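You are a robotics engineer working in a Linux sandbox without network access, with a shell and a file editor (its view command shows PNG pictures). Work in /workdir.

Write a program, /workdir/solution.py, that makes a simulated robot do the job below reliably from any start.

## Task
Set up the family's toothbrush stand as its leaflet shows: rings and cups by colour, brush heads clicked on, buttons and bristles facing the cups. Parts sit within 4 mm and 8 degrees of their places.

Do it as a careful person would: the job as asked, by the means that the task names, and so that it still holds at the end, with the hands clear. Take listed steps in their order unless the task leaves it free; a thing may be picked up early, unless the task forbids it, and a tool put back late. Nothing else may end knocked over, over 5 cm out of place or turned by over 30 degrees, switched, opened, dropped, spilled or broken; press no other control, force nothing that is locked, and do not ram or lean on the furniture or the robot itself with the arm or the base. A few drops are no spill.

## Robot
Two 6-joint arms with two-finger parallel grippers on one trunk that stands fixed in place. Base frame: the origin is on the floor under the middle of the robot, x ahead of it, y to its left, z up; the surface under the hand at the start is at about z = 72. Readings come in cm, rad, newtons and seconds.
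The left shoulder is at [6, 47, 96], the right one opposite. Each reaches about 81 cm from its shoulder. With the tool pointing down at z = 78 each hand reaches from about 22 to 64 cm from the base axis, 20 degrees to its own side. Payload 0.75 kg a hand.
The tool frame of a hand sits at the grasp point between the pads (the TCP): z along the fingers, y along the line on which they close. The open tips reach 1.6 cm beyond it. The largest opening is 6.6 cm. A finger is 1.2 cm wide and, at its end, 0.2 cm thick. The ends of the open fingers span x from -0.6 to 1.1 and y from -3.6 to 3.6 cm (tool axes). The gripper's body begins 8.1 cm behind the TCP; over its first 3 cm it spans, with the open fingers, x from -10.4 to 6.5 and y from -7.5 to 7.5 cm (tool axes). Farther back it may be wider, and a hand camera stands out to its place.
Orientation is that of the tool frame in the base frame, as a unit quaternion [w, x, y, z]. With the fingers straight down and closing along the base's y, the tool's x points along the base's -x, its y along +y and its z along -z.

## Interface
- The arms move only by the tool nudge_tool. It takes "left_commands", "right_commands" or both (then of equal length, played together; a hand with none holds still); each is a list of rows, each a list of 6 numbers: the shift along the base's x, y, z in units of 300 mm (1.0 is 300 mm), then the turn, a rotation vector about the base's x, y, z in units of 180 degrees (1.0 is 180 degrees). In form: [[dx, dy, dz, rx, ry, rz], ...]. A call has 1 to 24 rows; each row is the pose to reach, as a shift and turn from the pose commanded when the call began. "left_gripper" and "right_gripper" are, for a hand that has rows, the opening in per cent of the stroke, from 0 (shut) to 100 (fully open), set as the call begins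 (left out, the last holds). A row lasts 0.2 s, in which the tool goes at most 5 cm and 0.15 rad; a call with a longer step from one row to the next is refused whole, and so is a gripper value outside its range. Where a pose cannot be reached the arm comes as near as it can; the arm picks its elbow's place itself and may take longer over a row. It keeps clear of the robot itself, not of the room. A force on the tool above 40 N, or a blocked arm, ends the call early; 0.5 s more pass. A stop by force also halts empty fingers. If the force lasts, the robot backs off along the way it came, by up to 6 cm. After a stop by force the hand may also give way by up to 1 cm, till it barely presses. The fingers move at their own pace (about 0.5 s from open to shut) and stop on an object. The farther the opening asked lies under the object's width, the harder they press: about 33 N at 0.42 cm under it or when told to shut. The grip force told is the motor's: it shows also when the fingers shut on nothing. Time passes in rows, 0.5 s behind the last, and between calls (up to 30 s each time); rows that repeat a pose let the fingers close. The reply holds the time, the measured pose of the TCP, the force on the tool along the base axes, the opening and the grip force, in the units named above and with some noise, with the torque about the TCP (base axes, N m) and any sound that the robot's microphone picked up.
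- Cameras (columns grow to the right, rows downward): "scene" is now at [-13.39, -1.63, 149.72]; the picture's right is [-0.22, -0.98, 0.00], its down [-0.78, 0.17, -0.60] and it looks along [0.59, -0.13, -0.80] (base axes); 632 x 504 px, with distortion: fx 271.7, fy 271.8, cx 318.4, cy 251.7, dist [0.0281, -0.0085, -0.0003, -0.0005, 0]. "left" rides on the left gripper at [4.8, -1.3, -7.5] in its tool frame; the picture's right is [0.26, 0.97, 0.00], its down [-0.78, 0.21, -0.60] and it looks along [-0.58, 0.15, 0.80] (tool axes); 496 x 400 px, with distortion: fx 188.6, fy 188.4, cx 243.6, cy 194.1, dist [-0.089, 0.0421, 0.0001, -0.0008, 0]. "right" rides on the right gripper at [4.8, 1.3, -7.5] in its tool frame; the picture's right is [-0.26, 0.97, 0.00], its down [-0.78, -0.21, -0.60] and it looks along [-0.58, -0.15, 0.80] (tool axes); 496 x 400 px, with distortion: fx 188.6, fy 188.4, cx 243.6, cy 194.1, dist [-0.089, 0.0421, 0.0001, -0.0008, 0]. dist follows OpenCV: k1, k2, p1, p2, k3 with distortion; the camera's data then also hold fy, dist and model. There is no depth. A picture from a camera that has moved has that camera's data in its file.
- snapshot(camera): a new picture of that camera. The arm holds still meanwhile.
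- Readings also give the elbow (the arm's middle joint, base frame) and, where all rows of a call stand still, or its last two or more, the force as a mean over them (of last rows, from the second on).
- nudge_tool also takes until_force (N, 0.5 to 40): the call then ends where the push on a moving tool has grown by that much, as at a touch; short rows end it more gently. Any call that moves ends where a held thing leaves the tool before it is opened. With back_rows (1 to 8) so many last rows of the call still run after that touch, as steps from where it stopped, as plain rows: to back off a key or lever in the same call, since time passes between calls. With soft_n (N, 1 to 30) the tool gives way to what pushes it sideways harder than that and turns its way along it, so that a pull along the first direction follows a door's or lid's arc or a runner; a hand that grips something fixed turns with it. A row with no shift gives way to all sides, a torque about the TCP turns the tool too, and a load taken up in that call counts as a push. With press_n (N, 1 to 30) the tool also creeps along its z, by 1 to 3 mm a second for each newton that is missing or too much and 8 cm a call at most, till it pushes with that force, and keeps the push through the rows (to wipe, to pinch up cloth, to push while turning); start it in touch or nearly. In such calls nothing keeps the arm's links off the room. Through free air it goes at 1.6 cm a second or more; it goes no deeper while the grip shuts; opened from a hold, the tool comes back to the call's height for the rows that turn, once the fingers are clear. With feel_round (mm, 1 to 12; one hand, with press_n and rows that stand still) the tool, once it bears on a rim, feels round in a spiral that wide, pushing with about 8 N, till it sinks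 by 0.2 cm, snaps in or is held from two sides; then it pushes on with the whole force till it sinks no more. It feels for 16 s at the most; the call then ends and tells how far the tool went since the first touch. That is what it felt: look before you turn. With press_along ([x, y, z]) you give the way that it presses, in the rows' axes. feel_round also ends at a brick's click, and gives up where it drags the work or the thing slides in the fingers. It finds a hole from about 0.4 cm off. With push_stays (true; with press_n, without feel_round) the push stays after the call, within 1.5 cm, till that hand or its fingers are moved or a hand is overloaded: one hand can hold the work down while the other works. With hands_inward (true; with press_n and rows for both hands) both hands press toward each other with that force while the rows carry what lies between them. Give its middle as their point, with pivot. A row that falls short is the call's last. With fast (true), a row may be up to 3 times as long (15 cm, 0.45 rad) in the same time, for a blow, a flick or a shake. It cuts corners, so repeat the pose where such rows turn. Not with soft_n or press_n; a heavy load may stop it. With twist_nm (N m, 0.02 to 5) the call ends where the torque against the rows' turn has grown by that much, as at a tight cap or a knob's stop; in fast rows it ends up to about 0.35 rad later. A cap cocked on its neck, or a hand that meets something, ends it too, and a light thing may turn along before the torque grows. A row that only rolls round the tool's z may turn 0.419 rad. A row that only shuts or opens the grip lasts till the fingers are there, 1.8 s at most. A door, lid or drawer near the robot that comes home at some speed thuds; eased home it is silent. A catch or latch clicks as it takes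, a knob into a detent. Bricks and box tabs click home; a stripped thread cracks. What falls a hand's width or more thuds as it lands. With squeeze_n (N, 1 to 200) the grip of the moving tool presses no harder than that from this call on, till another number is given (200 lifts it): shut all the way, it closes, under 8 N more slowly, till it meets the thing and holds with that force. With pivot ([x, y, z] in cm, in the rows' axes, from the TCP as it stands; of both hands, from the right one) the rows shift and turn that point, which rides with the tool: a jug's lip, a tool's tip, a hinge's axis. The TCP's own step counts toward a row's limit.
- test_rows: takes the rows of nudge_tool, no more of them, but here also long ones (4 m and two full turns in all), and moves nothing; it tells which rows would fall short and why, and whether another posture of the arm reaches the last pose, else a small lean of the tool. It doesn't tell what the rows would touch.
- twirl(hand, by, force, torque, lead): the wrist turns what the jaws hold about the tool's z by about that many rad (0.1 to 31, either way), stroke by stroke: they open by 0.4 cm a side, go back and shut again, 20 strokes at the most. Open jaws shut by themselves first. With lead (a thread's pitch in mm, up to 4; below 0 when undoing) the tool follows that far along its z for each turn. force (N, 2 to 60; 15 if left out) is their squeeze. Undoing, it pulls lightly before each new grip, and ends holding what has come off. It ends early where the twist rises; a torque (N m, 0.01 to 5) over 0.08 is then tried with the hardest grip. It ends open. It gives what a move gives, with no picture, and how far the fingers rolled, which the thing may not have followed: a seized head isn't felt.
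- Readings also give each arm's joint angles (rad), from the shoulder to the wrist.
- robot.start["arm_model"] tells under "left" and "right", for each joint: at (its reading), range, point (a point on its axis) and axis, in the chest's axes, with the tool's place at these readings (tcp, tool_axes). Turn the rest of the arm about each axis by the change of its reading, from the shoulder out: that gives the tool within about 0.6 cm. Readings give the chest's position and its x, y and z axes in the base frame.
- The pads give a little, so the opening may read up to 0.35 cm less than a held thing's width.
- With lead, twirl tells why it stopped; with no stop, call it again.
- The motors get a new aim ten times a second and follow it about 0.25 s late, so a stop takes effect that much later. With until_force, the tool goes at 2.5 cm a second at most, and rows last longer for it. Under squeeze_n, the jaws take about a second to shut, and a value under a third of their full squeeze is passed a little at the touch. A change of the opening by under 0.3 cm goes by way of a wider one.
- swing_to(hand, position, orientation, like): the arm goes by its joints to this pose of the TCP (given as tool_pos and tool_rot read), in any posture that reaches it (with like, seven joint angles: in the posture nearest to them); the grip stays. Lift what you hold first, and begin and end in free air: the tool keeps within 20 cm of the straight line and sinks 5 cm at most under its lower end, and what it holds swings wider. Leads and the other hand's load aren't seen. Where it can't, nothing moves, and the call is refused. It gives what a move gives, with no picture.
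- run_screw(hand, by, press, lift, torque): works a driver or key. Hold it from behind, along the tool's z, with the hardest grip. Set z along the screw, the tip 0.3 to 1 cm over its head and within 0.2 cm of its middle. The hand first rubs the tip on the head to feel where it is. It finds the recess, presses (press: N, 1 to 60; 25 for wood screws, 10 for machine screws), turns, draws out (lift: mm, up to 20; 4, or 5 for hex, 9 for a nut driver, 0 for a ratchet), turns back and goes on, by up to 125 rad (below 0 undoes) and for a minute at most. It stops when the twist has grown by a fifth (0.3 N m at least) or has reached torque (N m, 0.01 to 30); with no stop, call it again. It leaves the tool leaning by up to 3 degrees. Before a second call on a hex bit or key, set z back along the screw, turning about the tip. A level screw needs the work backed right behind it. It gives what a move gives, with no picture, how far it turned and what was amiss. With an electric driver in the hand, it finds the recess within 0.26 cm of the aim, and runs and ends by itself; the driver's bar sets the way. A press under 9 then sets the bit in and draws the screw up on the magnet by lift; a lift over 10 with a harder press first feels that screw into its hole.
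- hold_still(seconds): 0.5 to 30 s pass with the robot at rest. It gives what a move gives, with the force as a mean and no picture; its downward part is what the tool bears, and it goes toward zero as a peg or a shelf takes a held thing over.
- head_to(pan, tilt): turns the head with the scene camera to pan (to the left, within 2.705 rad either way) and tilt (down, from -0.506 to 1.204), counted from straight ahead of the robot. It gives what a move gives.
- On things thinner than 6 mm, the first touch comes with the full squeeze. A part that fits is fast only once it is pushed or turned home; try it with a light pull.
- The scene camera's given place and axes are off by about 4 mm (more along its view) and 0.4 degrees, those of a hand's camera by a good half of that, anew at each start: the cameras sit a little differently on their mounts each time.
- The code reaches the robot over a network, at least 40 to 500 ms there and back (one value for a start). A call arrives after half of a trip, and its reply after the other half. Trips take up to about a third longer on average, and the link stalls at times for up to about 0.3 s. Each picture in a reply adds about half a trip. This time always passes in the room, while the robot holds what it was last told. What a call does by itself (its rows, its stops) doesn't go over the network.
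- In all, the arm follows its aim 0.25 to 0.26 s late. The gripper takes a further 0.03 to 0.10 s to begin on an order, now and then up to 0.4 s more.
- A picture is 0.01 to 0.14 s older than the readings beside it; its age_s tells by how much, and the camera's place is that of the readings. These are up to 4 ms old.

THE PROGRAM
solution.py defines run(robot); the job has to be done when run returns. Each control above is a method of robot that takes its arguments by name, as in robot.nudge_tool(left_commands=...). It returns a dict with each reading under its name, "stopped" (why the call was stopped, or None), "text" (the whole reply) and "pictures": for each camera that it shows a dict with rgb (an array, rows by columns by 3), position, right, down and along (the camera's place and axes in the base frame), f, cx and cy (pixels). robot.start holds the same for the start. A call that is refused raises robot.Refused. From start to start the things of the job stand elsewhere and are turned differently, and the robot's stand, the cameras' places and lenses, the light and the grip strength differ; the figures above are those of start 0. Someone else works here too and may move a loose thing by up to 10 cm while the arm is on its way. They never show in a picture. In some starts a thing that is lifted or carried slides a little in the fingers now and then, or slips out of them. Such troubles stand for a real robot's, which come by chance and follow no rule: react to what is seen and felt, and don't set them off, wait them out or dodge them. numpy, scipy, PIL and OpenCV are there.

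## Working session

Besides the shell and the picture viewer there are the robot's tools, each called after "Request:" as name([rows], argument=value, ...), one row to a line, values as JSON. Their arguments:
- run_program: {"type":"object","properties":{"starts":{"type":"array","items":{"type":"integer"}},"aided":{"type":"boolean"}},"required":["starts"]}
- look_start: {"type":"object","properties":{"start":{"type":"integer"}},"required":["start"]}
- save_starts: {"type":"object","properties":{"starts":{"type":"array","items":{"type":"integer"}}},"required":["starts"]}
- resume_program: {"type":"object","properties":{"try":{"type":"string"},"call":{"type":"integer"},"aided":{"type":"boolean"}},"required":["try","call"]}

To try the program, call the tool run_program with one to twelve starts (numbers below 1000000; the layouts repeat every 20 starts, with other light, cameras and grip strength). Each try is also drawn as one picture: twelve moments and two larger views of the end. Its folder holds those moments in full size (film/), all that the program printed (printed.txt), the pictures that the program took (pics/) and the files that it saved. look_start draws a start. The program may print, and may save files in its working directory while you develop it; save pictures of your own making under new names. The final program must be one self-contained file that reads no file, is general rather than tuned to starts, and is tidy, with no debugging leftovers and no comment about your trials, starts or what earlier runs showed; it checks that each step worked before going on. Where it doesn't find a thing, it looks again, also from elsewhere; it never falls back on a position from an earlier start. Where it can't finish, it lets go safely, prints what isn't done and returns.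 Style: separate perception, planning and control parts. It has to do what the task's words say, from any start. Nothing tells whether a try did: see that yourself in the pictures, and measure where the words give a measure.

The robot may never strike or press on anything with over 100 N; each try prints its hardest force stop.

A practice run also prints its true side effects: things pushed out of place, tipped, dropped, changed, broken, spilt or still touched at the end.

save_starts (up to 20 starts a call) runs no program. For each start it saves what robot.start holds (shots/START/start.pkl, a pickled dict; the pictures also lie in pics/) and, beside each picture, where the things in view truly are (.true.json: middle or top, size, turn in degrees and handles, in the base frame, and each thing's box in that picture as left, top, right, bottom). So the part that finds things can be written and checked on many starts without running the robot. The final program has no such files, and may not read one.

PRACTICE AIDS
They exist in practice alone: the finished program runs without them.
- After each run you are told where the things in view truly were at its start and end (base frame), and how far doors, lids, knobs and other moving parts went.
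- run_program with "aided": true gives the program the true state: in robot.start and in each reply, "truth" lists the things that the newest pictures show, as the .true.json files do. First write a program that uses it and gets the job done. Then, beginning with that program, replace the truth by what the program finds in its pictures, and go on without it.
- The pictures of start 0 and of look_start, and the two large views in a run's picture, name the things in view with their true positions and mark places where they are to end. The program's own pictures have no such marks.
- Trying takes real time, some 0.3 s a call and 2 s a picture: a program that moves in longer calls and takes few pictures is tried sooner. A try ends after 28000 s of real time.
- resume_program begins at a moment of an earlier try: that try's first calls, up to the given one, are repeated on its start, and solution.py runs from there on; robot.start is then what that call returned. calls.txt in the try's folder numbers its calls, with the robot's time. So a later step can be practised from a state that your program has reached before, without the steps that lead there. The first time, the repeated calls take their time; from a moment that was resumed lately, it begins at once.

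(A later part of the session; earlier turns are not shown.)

```bash
cd /workdir && for p in "31 no way" "36 a straight" "30 a straight" "37 out of reach"; do set -- $p; n=$1; shift; echo "== $n"; grep -v -E "cand|presence|goal fit" runs/020_start$n/log.txt | grep -m1 -B7 -A8 "Setback.*$*" | cut -c1-140; done; grep -B8 -A6 "tube isn't seen" runs/019_start4/log.txt | cut -c1-140
```

```text
== 31
   down [ 2.2 -0.4 -2.3] [ 2.6 -0.5 -0.3] 2076.1 989
   seat handle 0.57 mark 0.89 n 390 fronts 2 aside 0.16 above -0.21 lean 0.8 turn -141.4 2106.2 1002
handle 0 left final 7.9 h-101 t59 h41 t58 2106.2 1002
   seen 0.57 n 102 [0.09 0.21 0.23] lean 3.0 2135.1 1013
   at grasp [0.9 0.2 0.5]
   gripped 2.44 2.54 [0.6 0.2 0.5] 1016
   held 0.51 n 120 spread 0.04 [0.01 0.19 0.28] [-0.3 -3.8  0.6] 2.44
Setback: no way was found for the left arm.
   at 2146.4 1018
   held 0.51 n 119 spread 0.04 [ 0.01 -0.01 -0.04] [ 0.   0.4 -0.1] 2.44
   held 0.51 n 123 spread 0.04 [ 0.02 -0.07 -0.05] [ 0.4  0.5 -0.5] 2.44
   staged 0.45 [ 0.13  0.01 -0.07] 2185.2 1032
handle 0 left final 4.8 h21 t59 h41 t58 2185.2 1032
Setback: the blue ring isn't seen where it was.
   at 2213.6 1037
handle 0 left final 0.5 h-83 t25 h-59 t25 2288.5 1078
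== 36
   roll -1.8
   held 0.70 n 61 spread 0.05 [-0.03  0.02  0.02] [-0.4 -0.5  0.1] 1.31
   roll -1.8
   hover aside 0.16 above -0.58 lean 0.4 turn -1.0 1091.3 598
   held 0.68 n 65 spread 0.03 [-0.01  0.    0.07] [-0.3 -1.3  0.1] 1.31
   roll -0.7
   hover aside 0.09 above 0.63 lean 1.6 turn -0.3 1093.7 601
Setback: a straight move is out of reach.
   at 1093.7 601
   held 0.73 n 37 spread 0.09 [ 0.02 -0.01 -0.08] [ 0.2  1.9 -0.1] 1.31
   roll 0.3
   held 0.85 n 38 spread 0.09 [ 0.04  0.02 -0.03] [-0.2  1.4  0.1] 1.31
   roll 1.7
   staged 0.67 [ 0.01 -0.09 -0.02] 1118.2 613
   study 0.74 mark 0.68 views 2 [-0.01  0.01 -0.04] yaw 159.8 -> 161.6 1132.4 621
head 1 left final 2.0 h-18 t42 h-0 t42 1132.4 621
== 30
   roll -1.6
   hover aside 0.26 above 0.12 lean 3.5 turn -0.6 1385.6 746
   held 0.61 n 83 spread 0.10 [-0.2   0.06  0.07] [-0.5 -3.3  0.4] 1.25
   roll -2.4
   hover aside 0.43 above -0.22 lean 3.7 turn -1.1 1389.4 749
   held 0.52 n 81 spread 0.12 [-0.06 -0.21  0.44] [ 2.3 -2.8 -1.5] 1.25
   hover aside 0.33 above -0.62 lean 3.6 turn 0.2 1393.5 752
Setback: a straight move is out of reach.
   at 1393.5 752
   held 0.59 n 44 spread 0.09 [ 0.21  0.14 -0.44] [-1.5  5.2  1. ] 1.25
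   roll -0.4
   held 0.04 n 45 spread 0.14 [ 0.07 -0.21  0.21] [ 1.  -1.9 -0.7] 1.25
   staged 0.36 [-0.17  0.32  0.02] 1423.8 764
Setback: the head isn't seen where it was put.
   at 1423.8 764
   study 0.63 mark 0.58 views 2 [ 0.08  0.08 -0.06] yaw -138.6 -> -134.1 1535.7 814
== 37
   hover aside 0.92 above 1.53 lean 2.4 turn -0.1 558.7 278
   glide 0.8 [ 7.5 -3.7 14.6] [ 2.8 -0.3 25.7]
   glide 0.55 [-15.    0.3 -27. ] [ 5.4 -5.6 12.2]
   glide 0.3 [-16.6   2.  -23.7] [-9.2  6.4  3.9]
   glide 0 [ -9.1   2.3 -28.8] [-4.4  1.4  3.4]
   down [-11.2   2.7 -12.1] [ 4.8 -1.9  7.3] 569.5 284
STOP None ["left hand out of reach, approached as far as the arm can: row 1 (row 1: the arm can't take that pose from this posture; short by
Setback: the arm was stopped: out of reach.
   at 572.4 286
handle 0 left final 1.9 h-60 t35 h-60 t35 649.7 330
   seen 0.42 n 156 [ 0.87 -0.81  0.19] lean 7.2 685.5 339
Setback: the handle has moved.
   at 685.5 339
handle 0 left final 2.3 h-60 t42 h-60 t35 685.5 339
   seen 0.42 n 146 [ 0.05 -0.09  0.04] lean 1.1 704.8 352
   at grasp [ 0.3  0.2 -0.7]
   seat head 0.59 mark 0.84 n 206 fronts 2 aside 0.11 above -0.04 lean 1.1 turn -1.2 2215.7 1198
orange tube 0 right staged 9.5 h161 t25 h20 t25 2215.7 1198
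   seen 0.48 n 123 [ 0.05 -0.12  0.01] lean 0.3 2263.2 1207
   at grasp [-1.   0.4 -0. ]
   gripped 2.97 3.01 [-1.   0.4 -0.1] 1210
   held 0.50 n 74 spread 0.13 [-0.03  0.09 -0.07] [-1.4 -3.6  2.6] 2.87
   held 0.43 n 74 spread 0.06 [ 0.05 -0.08  0.15] [ 1.1  2.5 -0.4] 2.78
   staged 0.32 [-0.03  0.45  0.05] 2298.2 1223
Setback: the orange tube isn't seen where it was put.
   at 2298.2 1223
orange tube 0 right staged 9.7 h-15 t25 h20 t25 2363.6 1265
   seen 0.46 n 125 [ 0.21 -0.08  0.01] lean 0.6 2406.1 1274
   at grasp [-0.6 -0.7 -2.2]
   gripped 2.9 3.01 [-0.5 -1.  -2.2] 1278
   held 0.64 n 83 spread 0.03 [ 0.26 -0.05  0.06] [0.4 0.2 0.5] 2.9
```

```bash
cd /workdir && cat dev/held.py | head -40; cat dev/t98.py | head -30; cat dev/t30.py | head -30; sed -n 95,171p src/b_geometry.py
```

```text
exec(open('/workdir/dev/lib.py').read())
import builtins
H=pickle.load(open('/tmp/held.pkl','rb'));_arms={}
def arms_of(run):
    if run not in _arms:
        st,eyes=pickle.load(open('/tmp/st_%s.pkl'%run,'rb'));st['pictures']={k:Lazy(p) for k,p in st['pictures'].items()}
        arms={s:Arm(s,st) for s in SIDES}
        for a,(e,g) in zip(arms.values(),eyes):a.eye.correct(e);a.eye.gain=g
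        _arms[run]=arms
    return _arms[run]
def views_of(o,s):
    arms=arms_of(o['run']);V=[]
    for cam,p,state in s['shots']:
        for k,(q,op) in state.items():arms[k].reading,arms[k].opening=q,op
        v=View(Lazy(p),arms[cam].eye,*state[cam]);v.screens=arms['left' if cam=='right' else 'right'].screens(True);V.append(v)
    arms[o['side']].reading=V[0].joints
    for v in V[1:]:v.doubt=.25
    return arms[o['side']],V
def true_of(s,kind,near):
    T=[t for t in s['truth'] if shape_of(t['name']).kind==kind and np.linalg.norm(np.array(t['centre'])-near)<2]
    return T[0] if T else None
def quiet(f,*a,**k):
    global print
    print=lambda *a:None
    try:return f(*a,**k)
    finally:print=builtins.print
exec(open('/workdir/dev/lib.py').read())
exec([l for l in open('/workdir/dev/dbg.py').read().split('\n\n\n') if l.startswith('def angles')][0])
def world_at(run,call):
    D=pickle.load(open(run+'/dumps.pkl','rb'));k=max(i for i,d in enumerate(D) if d['call']<=call);L,arms,head,w=replay(run,k);at(L,arms,call-1)
    for p,c in zip(w.parts,D[k]['clicked']):p.clicked=c
    if '019' in run:w.tray_size=w.tray_size+.25
    return L,arms,head,w
if __name__=='__main__':
  for run,call,place in (('0',351,2),('11',383,3),('11',439,3),('14',341,0),('14',248,1),('19',407,3)):
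    L,arms,head,w=world_at('runs/019_start'+run,call);P=candidates(w,RING,place);t=time.time()
    for k in range(2):
        plan=plan_step(w,list(arms.values()),P,w.goal(P[0],place));tool=plan.part.pose@plan.pick.grasp;E=w.tray_edge()
        print(run,'inside %.2f lean %.0f'%(w.inside_tray(P[0].middle),np.degrees(lean_of(P[0].pose))),plan.part,plan.arm.side,plan.final,'%.1f'%plan.cost,angles(tool),'open %.1f edge gap %.2f'%(plan.pick.opening,(Hand(shifted(tool,-UP*.15),plan.pick.opening).distance(E[:,:3])-E[:,3]).min()),'%.0fs'%(time.time()-t))
        plan.part.misses.append(tool)
exec(open('/workdir/dev/lib.py').read())
st=pickle.load(open('shots/0/start.pkl','rb'));arms=[Arm(s,st) for s in SIDES]
def true_world(n):
    w=World();T=truth(n);off=np.array([t['centre'] for t in T if 'handle' in t['name']]).mean(0)-[54.75,.875,80.1];off[2]=0
    w.stand=upright(np.array([57.2,.9,75.2])+off);w.tray=w.stand@make_pose((-12.7,0,-2.3));w.tray_size=np.array([16.3,28.4])
    T=T+[dict(name='brush head',centre=np.array([38.4,-9.8,76.7])+off,yaw=-100)]
    for t in T:
        sh=shape_of(t['name']);p=next((p for p in w.parts if p.shape is sh and p.pose is None and (p.colour=='pale' or p.colour in t['name'])),None)
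        if p is None:continue
        p.pose=true_pose(t)
        if p.pose[2,3]<71.5:p.pose=shifted(resting(sh,rotation(UP*rad({11:-125,13:-84,14:0}[n]))@rotation([0,np.pi/2,0])),np.r_[t['centre'][:2],72])
        if sh is HANDLE:w.clutter=np.vstack([w.clutter,circle(p.pose[:3,3]+UP*.9,1.7,14)[0]])
    w.clutter=np.vstack([w.clutter,circle(np.array([33,-24.7,73.8])+off,1.9,14)[0],[[66+.2*z,y,72+z]+off for z in range(22) for y in range(-14,16)]])
    return w
def ang(T):
    z=T[:3,2];return 'h%.0f t%.0f%s'%(np.degrees(np.arctan2(-T[0,1],T[1,1])),np.degrees(np.arccos(-z[2])),'F' if T[2,0]>.05 else '')
if __name__=='__main__':
  for a in arms:
    for sh in SURVEY_SHIFTS:
        bad=[(i,round(float(a.chain.strain(a.stance(*np.array(p)+np.r_[sh,0,0,0]))),1)) for i,p in enumerate(SURVEY) if not a.chain.strain(a.stance(*np.array(p)+np.r_[sh,0,0,0]))<3]
        if bad and a is arms[0] and sys.argv[1]=='0':print(sh,bad)
  for n in map(int,sys.argv[1:]):
    w=true_world(n);out=[];t0=time.time()
    for shape,place in STEPS:
        for leg in range(4):
            P=candidates(w,shape,place);goal=w.goal(P[0],place);tr=plan_step(w,arms,P,goal)
            if not tr:out.append('%s%d NONE'%(shape.kind,place));P[0].pose=goal;P[0].seated=True;w.assign(P[0],place);break
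            out.append('%s%d%s%s%.0f'%(shape.kind[:2] if tr.part.shape is shape else '['+str(tr.part)+']',place,tr.arm.side[0],'' if tr.final else '*',tr.cost))
            tr.part.pose=tr.goal
            if tr.part in P:w.assign(tr.part,place)
        self.at = np.array(model["at"])[self.JOINTS]
        self.limits = np.array(model["range"])[self.JOINTS]
        self.points = apply(chest, np.array(model["point"])[self.JOINTS])
        self.axes = unit(np.array(model["axis"])[self.JOINTS]) @ chest[:3, :3].T
        axes = Rotation.from_matrix(np.array(model["tool_axes"]).T).as_matrix()
        self.tool = chest @ make_pose(model["tcp"], axes)
        self.tool, self.points, self.axes = self.frames(np.zeros(6))
        self.at = np.zeros(6)

    @property
    def shoulder(self):
        return self.points[1]

    def moved(self, shift):
        chain = copy.copy(self)
        chain.tool, chain.points = shifted(self.tool, shift), self.points + shift
        return chain

    def frames(self, q):
        """The tool's pose, and a point on and the direction of each joint's axis."""
        turn, shift = np.eye(3), np.zeros(3)
        points, axes = np.empty((6, 3)), np.empty((6, 3))
        for i in range(6):
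            points[i], axes[i] = turn @ self.points[i] + shift, turn @ self.axes[i]
            step = rotation(axes[i] * (q[i] - self.at[i]))
            turn, shift = step @ turn, step @ (shift - points[i]) + points[i]
        return make_pose(shift, turn) @ self.tool, points, axes

    def forward(self, q):
        return self.frames(q)[0]

    def jacobian(self, q, point):
        _, points, axes = self.frames(q)
        return np.vstack([np.cross(axes, point - points).T, axes.T])

    def solve(self, poses):
        """Joint angles for tool poses, with the elbow up and the wrist bent down; NaN out of reach."""
        upper, fore = self.points[2] - self.shoulder, self.points[4] - self.points[2]
        a, b, lead = np.linalg.norm(upper), np.linalg.norm(fore), np.arctan2(upper[0], upper[2])
        wrist = poses[..., :3, :] @ (inverse(self.tool) @ np.r_[self.points[4], 1]) - self.shoulder
        span = np.linalg.norm(wrist, axis=-1)
        span = np.where((span > 12) & (span < a + b - 0.01), span, np.nan)
        heading = np.arctan2(wrist[..., 1], wrist[..., 0])
        bend = np.arccos((span ** 2 - a * a - b * b) / (2 * a * b))
        pitch = np.arccos(wrist[..., 2] / span) - np.arctan2(b * np.sin(bend), a + b * np.cos(bend))
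        cos, sin = np.cos(heading)[..., None], np.sin(heading)[..., None]
        x, y = cos * poses[..., 0, :] + sin * poses[..., 1, :], cos * poses[..., 1, :] - sin * poses[..., 0, :]
        cos, sin = np.cos(pitch + bend)[..., None], np.sin(pitch + bend)[..., None]
        x, z = cos * x - sin * poses[..., 2, :], sin * x + cos * poses[..., 2, :]
        q = [heading, pitch - lead, bend + lead, np.arctan2(y[..., 2], x[..., 2]),
             np.arccos(np.clip(z[..., 2], -1, 1)), np.arctan2(z[..., 1], -z[..., 0])]
        return np.stack(q, -1) * np.sign(self.axes.sum(axis=1))

    def leeway(self, q):
        """How far joint angles are from the nearest limit."""
        return np.minimum(q - self.limits[:, 0], self.limits[:, 1] - q).min(axis=-1)

    def strain(self, q):
        """How near joint angles come to a stretched arm, a straight wrist or a limit; infinite if too near."""
        upper = self.points[2] - self.shoulder
        room = np.stack([q[..., 2] - np.arctan2(upper[0], upper[2]) - 0.25, q[..., 4] - 0.2, 2.0 - np.abs(q[..., 3]),
                         self.leeway(q) - 0.1], -1)
        cost = (np.maximum(1 - room / 0.45, 0) ** 2).sum(axis=-1) * 3 + 0.15 * q[..., 3] ** 2
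        return np.where((room > 0).all(axis=-1), cost, np.inf)

    def refine(self, pose, q):
        """The exact joint angles for a pose that lies close to the one of q."""
        for _ in range(8):
            now = self.forward(q)
            error = difference(pose, now)
            if np.abs(error).max() < 1e-5:
                break
            jacobian = self.jacobian(q, now[:3, 3])
            jacobian[3:] *= 20
            error[3:] *= 20
            q = q + np.linalg.solve(jacobian.T @ jacobian + 1e-2 * np.eye(6), jacobian.T @ error)
        return q
```

```bash
cd /workdir && sed -n 104,137p runs/020_start37/log.txt | cut -c1-140; grep -B14 -A8 "doesn't go into" runs/019_start4/log.txt runs/019_start19/log.txt | cut -c14-150 | grep -v "goal fit"
```

```text
   gripped 2.49 2.54 [-0.1 -0.5 -0.3] 223
   held 0.61 n 118 spread 0.03 [ 0.08  0.06 -0.14] [-0.1  0.3  0.1] 2.49
   held 0.56 n 116 spread 0.03 [-0.11  0.05  0.08] [-0.2 -1.1  0.1] 2.49
   staged 0.62 [-0.04 -0.24  0.08] 481.3 234
handle 0 left final 1.9 h-70 t35 h-50 t35 481.3 234
   seen 0.51 n 182 [ 0.13  0.52 -0.09] lean 0.8 503.7 246
Setback: the handle has moved.
   at 503.7 246
handle 0 left final 1.8 h-30 t35 h-10 t35 503.7 246
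   seen 0.57 n 180 [-0.1  -0.16 -0.09] lean 0.5 519.1 255
   at grasp [-0.4  0.1 -1.6]
   gripped 2.47 2.54 [-0.9  1.2 -2.1] 258
   held 0.61 n 128 spread 0.03 [-0.08  0.2   0.1 ] [-0.4  0.5  0.3] 2.47
   held 0.53 n 125 spread 0.03 [ 0.25 -0.05 -0.13] [ 0.2  0.8 -0.1] 2.47
   goal fit 0.45 n 514 spread 0.04 [-0.06  0.    0.13] [array([-0., -0.,  0.]), array([-0.04,  0.01,  0.03])]
   held 0.49 n 259 spread 0.02 [-0.3   0.05  0.13] [-0. -1.  0.] 2.47
   hover aside 1.17 above 1.45 lean 2.4 turn -0.0 547.4 269
   goal fit 0.45 n 527 spread 0.04 [-0.06  0.01  0.16] [array([-0.,  0.,  0.]), array([-0.03,  0.01,  0.02])]
   held 0.43 n 276 spread 0.02 [-0.01 -0.03 -0.18] [ 0.   0.4 -0. ] 2.47
   hover aside 0.91 above 1.59 lean 1.6 turn -0.2 551.1 272
   goal fit 0.45 n 525 spread 0.04 [-0.04 -0.    0.15] [array([ 0., -0.,  0.]), array([-0.05,  0.02,  0.01])]
   held 0.45 n 267 spread 0.02 [-0.    0.07  0.01] [-0.6 -0.1  0.4] 2.48
   hover aside 0.95 above 1.56 lean 1.8 turn -0.1 555.0 275
   goal fit 0.46 n 528 spread 0.04 [-0.03  0.    0.14] [array([ 0., -0.,  0.]), array([-0.05,  0.02,  0.  ])]
   held 0.43 n 268 spread 0.02 [-0.03  0.03  0.03] [-0.3 -0.4  0.2] 2.48
   hover aside 0.92 above 1.53 lean 2.4 turn -0.1 558.7 278
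   glide 0.8 [ 7.5 -3.7 14.6] [ 2.8 -0.3 25.7]
   glide 0.55 [-15.    0.3 -27. ] [ 5.4 -5.6 12.2]
   glide 0.3 [-16.6   2.  -23.7] [-9.2  6.4  3.9]
   glide 0 [ -9.1   2.3 -28.8] [-4.4  1.4  3.4]
   down [-11.2   2.7 -12.1] [ 4.8 -1.9  7.3] 569.5 284
STOP None ["left hand out of reach, approached as far as the arm can: row 1 (row 1: the arm can't take that pose from this posture; short by
Setback: the arm was stopped: out of reach.
   at 572.4 286
t4/log.txt-   hover aside 0.07 above -0.13 lean 0.6 turn 0.2 339.6 208
t4/log.txt-   glide 0.75 [-0.9  2.2  3.5] [-4.5  2.6 -0.7]
t4/log.txt-   glide 0.5 [3.  1.9 5.4] [-6.3  3.5  1.1]
t4/log.txt-   glide 0.25 [ 3.7 -1.8  5.1] [-1.5  1.   1.1]
t4/log.txt-   glide 0 [ 4.6 -3.2  1.7] [-2.9  2.3  7.2]
t4/log.txt-   again [ 5.8 -4.1 19.1] [-4.2  3.5  9.4]
t4/log.txt-   held 0.39 n 268 spread 0.02 [-0.02 -0.    0.03] [ 0.2  0.2 -0.1] 2.47
t4/log.txt-   hover aside 0.24 above 0.03 lean 0.0 turn -0.2 350.4 217
t4/log.txt-   glide 0.75 [1.3 2.9 4.5] [ 0.8  0.2 -0.9]
t4/log.txt-   glide 0.5 [1.9 0.4 6.2] [-2.2  1.9  2. ]
t4/log.txt-   glide 0.25 [ 1.2 -1.3  0.5] [-0.9  1.   1.6]
t4/log.txt-   glide 0 [ 3.2 -2.   1.4] [-2.7  2.1  6.9]
t4/log.txt-   again [ 4.7 -3.2 18.7] [-3.4  2.3  9. ]
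t4/log.txt:Setback: the handle doesn't go into its place.
t4/log.txt-   at 360.8 224
t4/log.txt-   held 0.51 n 123 spread 0.04 [-0.    0.01 -0.08] [ 0.   0.6 -0. ] 2.47
t4/log.txt-   held 0.54 n 124 spread 0.04 [-0.   -0.02 -0.05] [ 0.3  0.9 -0.2] 2.47
t4/log.txt-   held 0.42 n 269 spread 0.02 [ 0.03  0.01 -0.  ] [ 0.   0.7 -0. ] 2.47
t4/log.txt-   hover aside 0.40 above 0.26 lean 0.6 turn 0.0 382.2 235
t4/log.txt-   held 0.41 n 265 spread 0.02 [-0.03 -0.01  0.09] [-0.2 -1.8  0.2] 2.47

t19/log.txt-   hover aside 0.13 above 0.18 lean 0.8 turn 0.0 1037.4 457
t19/log.txt-   again [-0.8 -1.4  6.3] [-5.5  5.8  1.4]
t19/log.txt-   held 0.50 n 73 spread 0.04 [-0.01 -0.01  0.01] [ 0.1 -0.3 -0.1] 2.29
t19/log.txt-   hover aside 0.12 above -0.35 lean 0.3 turn 0.0 1051.0 464
t19/log.txt-   again [ 2.  -0.5  9. ] [-1.9  3.2  2.6]
t19/log.txt-   held 0.51 n 75 spread 0.04 [ 0.05 -0.02 -0.03] [-0.   0.7  0. ] 2.29
t19/log.txt-   hover aside 0.23 above -0.12 lean 0.8 turn 0.0 1064.7 471
t19/log.txt-   down [-0.2 -2.7  5.5] [-3.6  3.5  2.7] 1074.3 474
t19/log.txt-   held 0.51 n 72 spread 0.04 [ 0.09 -0.02 -0.21] [ 0.1  0.1 -0.1] 2.29
t19/log.txt-   hover aside 0.18 above 0.28 lean 0.0 turn 0.0 1079.5 478
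t19/log.txt-   again [ 0.7 -1.7  7. ] [ 1.7 -1.7  1.1]
t19/log.txt:Setback: the yellow ring doesn't go into its place.
t19/log.txt-   at 1093.6 483
t19/log.txt-   held 0.66 n 45 spread 0.12 [-0.07  0.02  0.07] [ 0.  -0.5 -0. ] 2.29
t19/log.txt-   held 0.68 n 46 spread 0.12 [-0.03  0.01  0.06] [ 0.  -0.1 -0.1] 2.29
t19/log.txt-   held 0.60 n 73 spread 0.03 [ 0.09 -0.04 -0.09] [-0.1  0.9  0.1] 2.29
t19/log.txt-   hover aside 0.24 above -0.42 lean 1.0 turn 0.0 1119.6 495
t19/log.txt-   held 0.56 n 74 spread 0.04 [0.01 0.   0.01] [-0.1  0.   0.2] 2.29
```

```bash
cd /workdir; wc -l src/*; cat src/g_control.py
```

```text
    15 src/a_head.py
   171 src/b_geometry.py
   363 src/bb_shapes.py
   227 src/c_camera.py
   187 src/d_fit.py
   306 src/e_find.py
   450 src/f_plan.py
   223 src/g_control.py
   485 src/h_task.py
  2427 total


# ======================================================================================
# Control
# ======================================================================================

class Arm:
    """One arm's state, and the aims that make up for its sag and for the play of its sticking joints."""

    PLAY = np.array([4.3, 11.5, 8.3, 2.3, 1.9, 3.7]) / 1000
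    SAG = np.array([0, 0.17, 0.17, 0.8, 0.43, 0.8]) / 1000
    STIFFNESS = np.array([100, 260, 235, 50, 100, 50]) * 100

    def __init__(self, side, start):
        self.side, self.hand = side, 1 if side == "left" else -1
        self.model = Chain(start["arm_model"][side], make_pose(start["chest position"], np.transpose(start["chest axes"])))
        self.read(start)
        self.eye = Eye(start["pictures"][side], self.model, self.model.forward(self.reading))
        self.aim, self.bias = self.reading.copy(), np.zeros(6)
        self.part = self.in_hand = self.gripped = None

    def read(self, reply):
        self.angles = reply[self.side + "_joint angles"]
        q = np.array(self.angles)[Chain.JOINTS]
        self.reading = self.model.refine(make_pose(reply[self.side + "_tool_pos"], self.model.forward(q)[:3, :3]), q)
        self.opening, self.force = reply[self.side + "_opening"], np.array(reply[self.side + "_contact_force"])

    @property
    def chain(self):
        return self.eye.chain

    @property
    def joints(self):
        return self.reading + self.eye.zeros

    @property
    def tool(self):
        return self.chain.forward(self.joints)

    def screens(self, near):
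        """What of this arm hides things from a camera; from afar its rough bulk will do."""
        hand = Hand(self.tool, self.opening)
        return [Balls(arm_balls(self.chain, self.joints)), hand if near else Balls(hand.balls())]

    def stance(self, x, y, z, heading, tilt, roll):
        """The joint angles for a pose that is given for the left arm, in degrees, and mirrored for the right one."""
        return self.chain.solve(make_pose((x, y * self.hand, z), hand_turn(*rad([heading * self.hand, tilt, roll * self.hand]))))

    def outward(self, point):
        return unit((point - self.chain.shoulder) * LEVEL)

    def slant(self, point):
        """A way down to a point on which each of the three big joints keeps turning."""
        return 0.4 * self.outward(point) + 0.3 * self.hand * np.cross(self.outward(point), UP) - UP

    def rest_aim(self, q):
        """The aim under which the joints rest at q, in the middle of their play."""
        tool, points, axes = self.chain.frames(q)
        weights = ((points[2], 2), (points[4], 4), (apply(tool, (-2, 0, -11)), 6))
        moment = sum(np.cross(axes, place - points)[:, 2] * (np.arange(6) < joints) for place, joints in weights)
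        return q - self.eye.zeros + self.SAG * moment + self.bias

    def aims(self, path):
        """The aims that lead along a path of joint angles, and the way that each joint last turns."""
        way, aims, reached = np.zeros(6), [], self.joints
        for q in path:
            moving = np.abs(q - reached) > 3e-4
            way, reached = np.where(moving, np.sign(q - reached), way), np.where(moving, q, reached)
            aims.append(np.clip(self.rest_aim(q) + way * self.PLAY, *(self.model.limits + [0.003, -0.003]).T))
        return aims, way

    def shift_for(self, point, move):
        """The shift of the aim that makes a point riding with the tool move so, for all the big joints' play."""
        lead, play = self.aim - self.rest_aim(self.joints), self.PLAY * [1, 1, 1, 0, 0, 0]
        lead[3:] = 0
        per_shift = np.linalg.inv(self.model.jacobian(self.aim, self.model.forward(self.aim)[:3, 3]))[:, :3]
        per_turn, shift = self.chain.jacobian(self.joints, apply(self.tool, point))[:3], np.array(move)
        for _ in range(12):
            pull = lead + per_shift @ shift
            shift += 0.7 * (move - per_turn @ (pull - np.clip(pull, np.minimum(-play, lead), np.maximum(play, lead))))
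        return shift


class Rig:
    """The robot's controls: joint paths, the grippers and the cameras."""

    def __init__(self, robot):
        self.robot = robot
        self.arms = [Arm(side, robot.start) for side in SIDES]
        self.head = Eye(robot.start["pictures"]["scene"])
        for arm in self.arms:
            self.anchor(arm)

    def other(self, arm):
        return self.arms[arm is self.arms[0]]

    def read(self, reply):
        for arm in self.arms:
            arm.read(reply)
            if arm.part:
                arm.part.pose = arm.tool @ arm.in_hand
                arm.part.clicked |= arm.part.shape is HEAD and "snap" in str(reply.get("heard"))
        DEBUG["t"] = reply["t"]  #DBG
        return reply

    def anchor(self, arm):
        """Gives the arm a known aim where it stands; rows count from the last aim."""
        arm.aim = arm.rest_aim(arm.joints)
        pose = arm.model.forward(arm.aim)
        quaternion = np.roll(Rotation.from_matrix(pose[:3, :3]).as_quat(), 1)
        try:
            self.read(self.robot.swing_to(hand=arm.side, position=pose[:3, 3].tolist(),
                                          orientation=quaternion.tolist(), like=list(arm.angles)))
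        except self.robot.Refused:
            arm.aim = arm.rest_aim(arm.joints)

    def send(self, aims, **options):
        """Plays lists of aims, one for each arm named; returns the last reply."""
        for arm, todo in aims.items():
            aims[arm] = []
            for a, b in zip([arm.aim] + todo, todo):
                step = difference(arm.model.forward(b), arm.model.forward(a))
                count = int(max(np.linalg.norm(step[:3]) / 4.6, np.linalg.norm(step[3:]) / 0.14)) + 1
                aims[arm] += list(np.linspace(a, b, count + 1)[1:])
        length = max(map(len, aims.values()))
        for chunk in np.array_split(np.arange(length), -(-length // 24)):
            for arm, todo in aims.items():
                begin, rows = arm.model.forward(arm.aim), [todo[min(i, len(todo) - 1)] for i in chunk]
                options[arm.side + "_commands"] = [
                    (difference(arm.model.forward(q), begin) / np.repeat([30, np.pi], 3)).tolist() for q in rows]
                arm.aim = rows[-1]
            reply = self.read(self.robot.nudge_tool(**options))
            if reply.get("heard"): print("   SOUND", reply["heard"])  #DBG
            if reply["stopped"] or "out of reach" in reply["text"]:
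                print("STOP", reply["stopped"], [l for l in reply["text"].split("\n") if "reach" in l])  #DBG
                for arm in aims:
                    self.anchor(arm)
                raise Doubt(f"the arm was stopped: {reply['stopped'] or 'out of reach'}")
        return reply

    def travel(self, routes, pace=2.4, free=True):
        """Moves arms through their joint waypoints, easing in and out, at about pace cm a row."""
        paths, lengths = {}, {}
        for arm, route in routes.items():
            corners = [arm.joints] + list(route)
            paths[arm] = np.vstack([corners[:1]] + [np.linspace(a, b, 5)[1:] for a, b in zip(corners, corners[1:])])
            tools = [arm.chain.forward(q) for q in paths[arm]]
            steps = np.array([difference(b, a) for a, b in zip(tools, tools[1:])])
            costs = np.c_[np.linalg.norm(steps[:, :3], axis=1), 28 * np.linalg.norm(steps[:, 3:], axis=1),
                          20 * np.abs(np.diff(paths[arm], axis=0))].max(axis=1)
            lengths[arm] = np.r_[0, np.cumsum(costs + 1e-9)]
        rows = max(length[-1] for length in lengths.values()) / pace + 2
        legs = int(rows / 19) + 1
        ease = (1 - np.cos(np.linspace(0, np.pi, int(rows / legs) + 1)[1:])) / 2
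        for leg in range(legs):
            aims, ways = {}, {}
            for arm, length in lengths.items():
                marks = (leg + ease) / legs * length[-1]
                aims[arm], ways[arm] = arm.aims(np.array([np.interp(marks, length, q) for q in paths[arm].T]).T)
                if leg == legs - 1:
                    aims[arm] += [aims[arm][-1]] * 2 + [arm.rest_aim(paths[arm][-1])]
            self.send(aims)
        for arm, path in paths.items():
            if free:
                arm.bias = np.clip(arm.bias + 0.5 * (path[-1] - arm.joints) * np.abs(ways[arm]), -0.03, 0.03)

    def straight(self, arm, goal, pace=1.0, free=True):
        """Moves the tool along a straight line to a pose."""
        start = arm.tool
        count = int(np.linalg.norm(difference(goal, start)[:3]) / 2) + 1
        route = arm.chain.solve(np.array([between(start, goal, (i + 1) / count) for i in range(count)]))
        if not np.isfinite(route).all() or np.abs(route[-1] - arm.joints).max() > 1.2:
            raise Trouble("a straight move is out of reach")
        self.travel({arm: route}, pace, free)

    def turn(self, arm, point, angle):
        """Turns the tool about the vertical through a point."""
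        turns = [upright(point, share * angle) @ make_pose(-point) for share in np.linspace(0, 1, int(abs(angle) / 0.05) + 2)[1:]]
        route = arm.chain.solve(np.array(turns) @ arm.tool)
        if not np.isfinite(route).all():
            raise Trouble("a turn is out of reach")
        self.travel({arm: route}, 0.6, free=False)

    def shift(self, arm, shifts):
        """Shifts the aim without turning it, which the arm follows more finely than a turn."""
        start = arm.model.forward(arm.aim)
        self.send({arm: [arm.model.refine(shifted(start, shift), arm.aim) for shift in shifts]})

    def glide(self, arm, point, target):
        """Brings a point that rides with the tool down to a target, on a slant on which no joint has to turn back."""
        way, target = arm.slant(target), target - 0.06 * arm.outward(target)
        for left in (0.8, 0.55, 0.3, 0):
            miss = target - way * left - apply(arm.tool, point)
            moves = [miss / 2, miss] + [miss - UP * 0.1, miss - UP * 0.7] * (left == 0)
            self.shift(arm, [arm.shift_for(point, move) for move in moves])
            print("   glide", left, ((apply(arm.tool, point) - target + way * left) * 10).round(1), arm.force)  #DBG

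    def press(self, arm, point, forces):
        """Pushes straight down at a point that rides with the tool, ever harder till the held part clicks, and eases off."""
        give = -arm.chain.jacobian(arm.joints, apply(arm.tool, point))[2] / arm.STIFFNESS
        rest = arm.rest_aim(arm.joints) + np.sign(give) * arm.PLAY
        before, start = apply(arm.tool, point), arm.joints  #DBG
        for force in forces:
            if not arm.part.clicked:
                self.send({arm: list(np.linspace(arm.aim, rest + give * force, 4)[1:])})
                print("   press", force, ((apply(arm.tool, point) - before) * 10).round(1), arm.force, ((arm.joints - start) * 1000).round(0), arm.part.clicked)  #DBG
        self.send({arm: list(np.linspace(arm.aim, arm.rest_aim(arm.joints), 6)[1:])})

    def grip(self, arm, opening, squeeze=200):
        share = float(np.clip(100 * opening / STROKE, 0, 100))
        self.send({arm: [arm.aim] * (7 if opening == 0 else 3)}, squeeze_n=squeeze, **{arm.side + "_gripper": share})

    def look(self, arm=None):
        """A picture from an arm's camera, or else from the head's."""
        side = arm.side if arm else "scene"
        picture = self.robot.snapshot(camera=side)["pictures"][side]
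        if not arm:
            return View(picture, self.head)
        view = View(picture, arm.eye, arm.reading, arm.opening)
        arm.reading = view.joints
        if arm.part:
            arm.part.pose = arm.tool @ arm.in_hand
        return view
```

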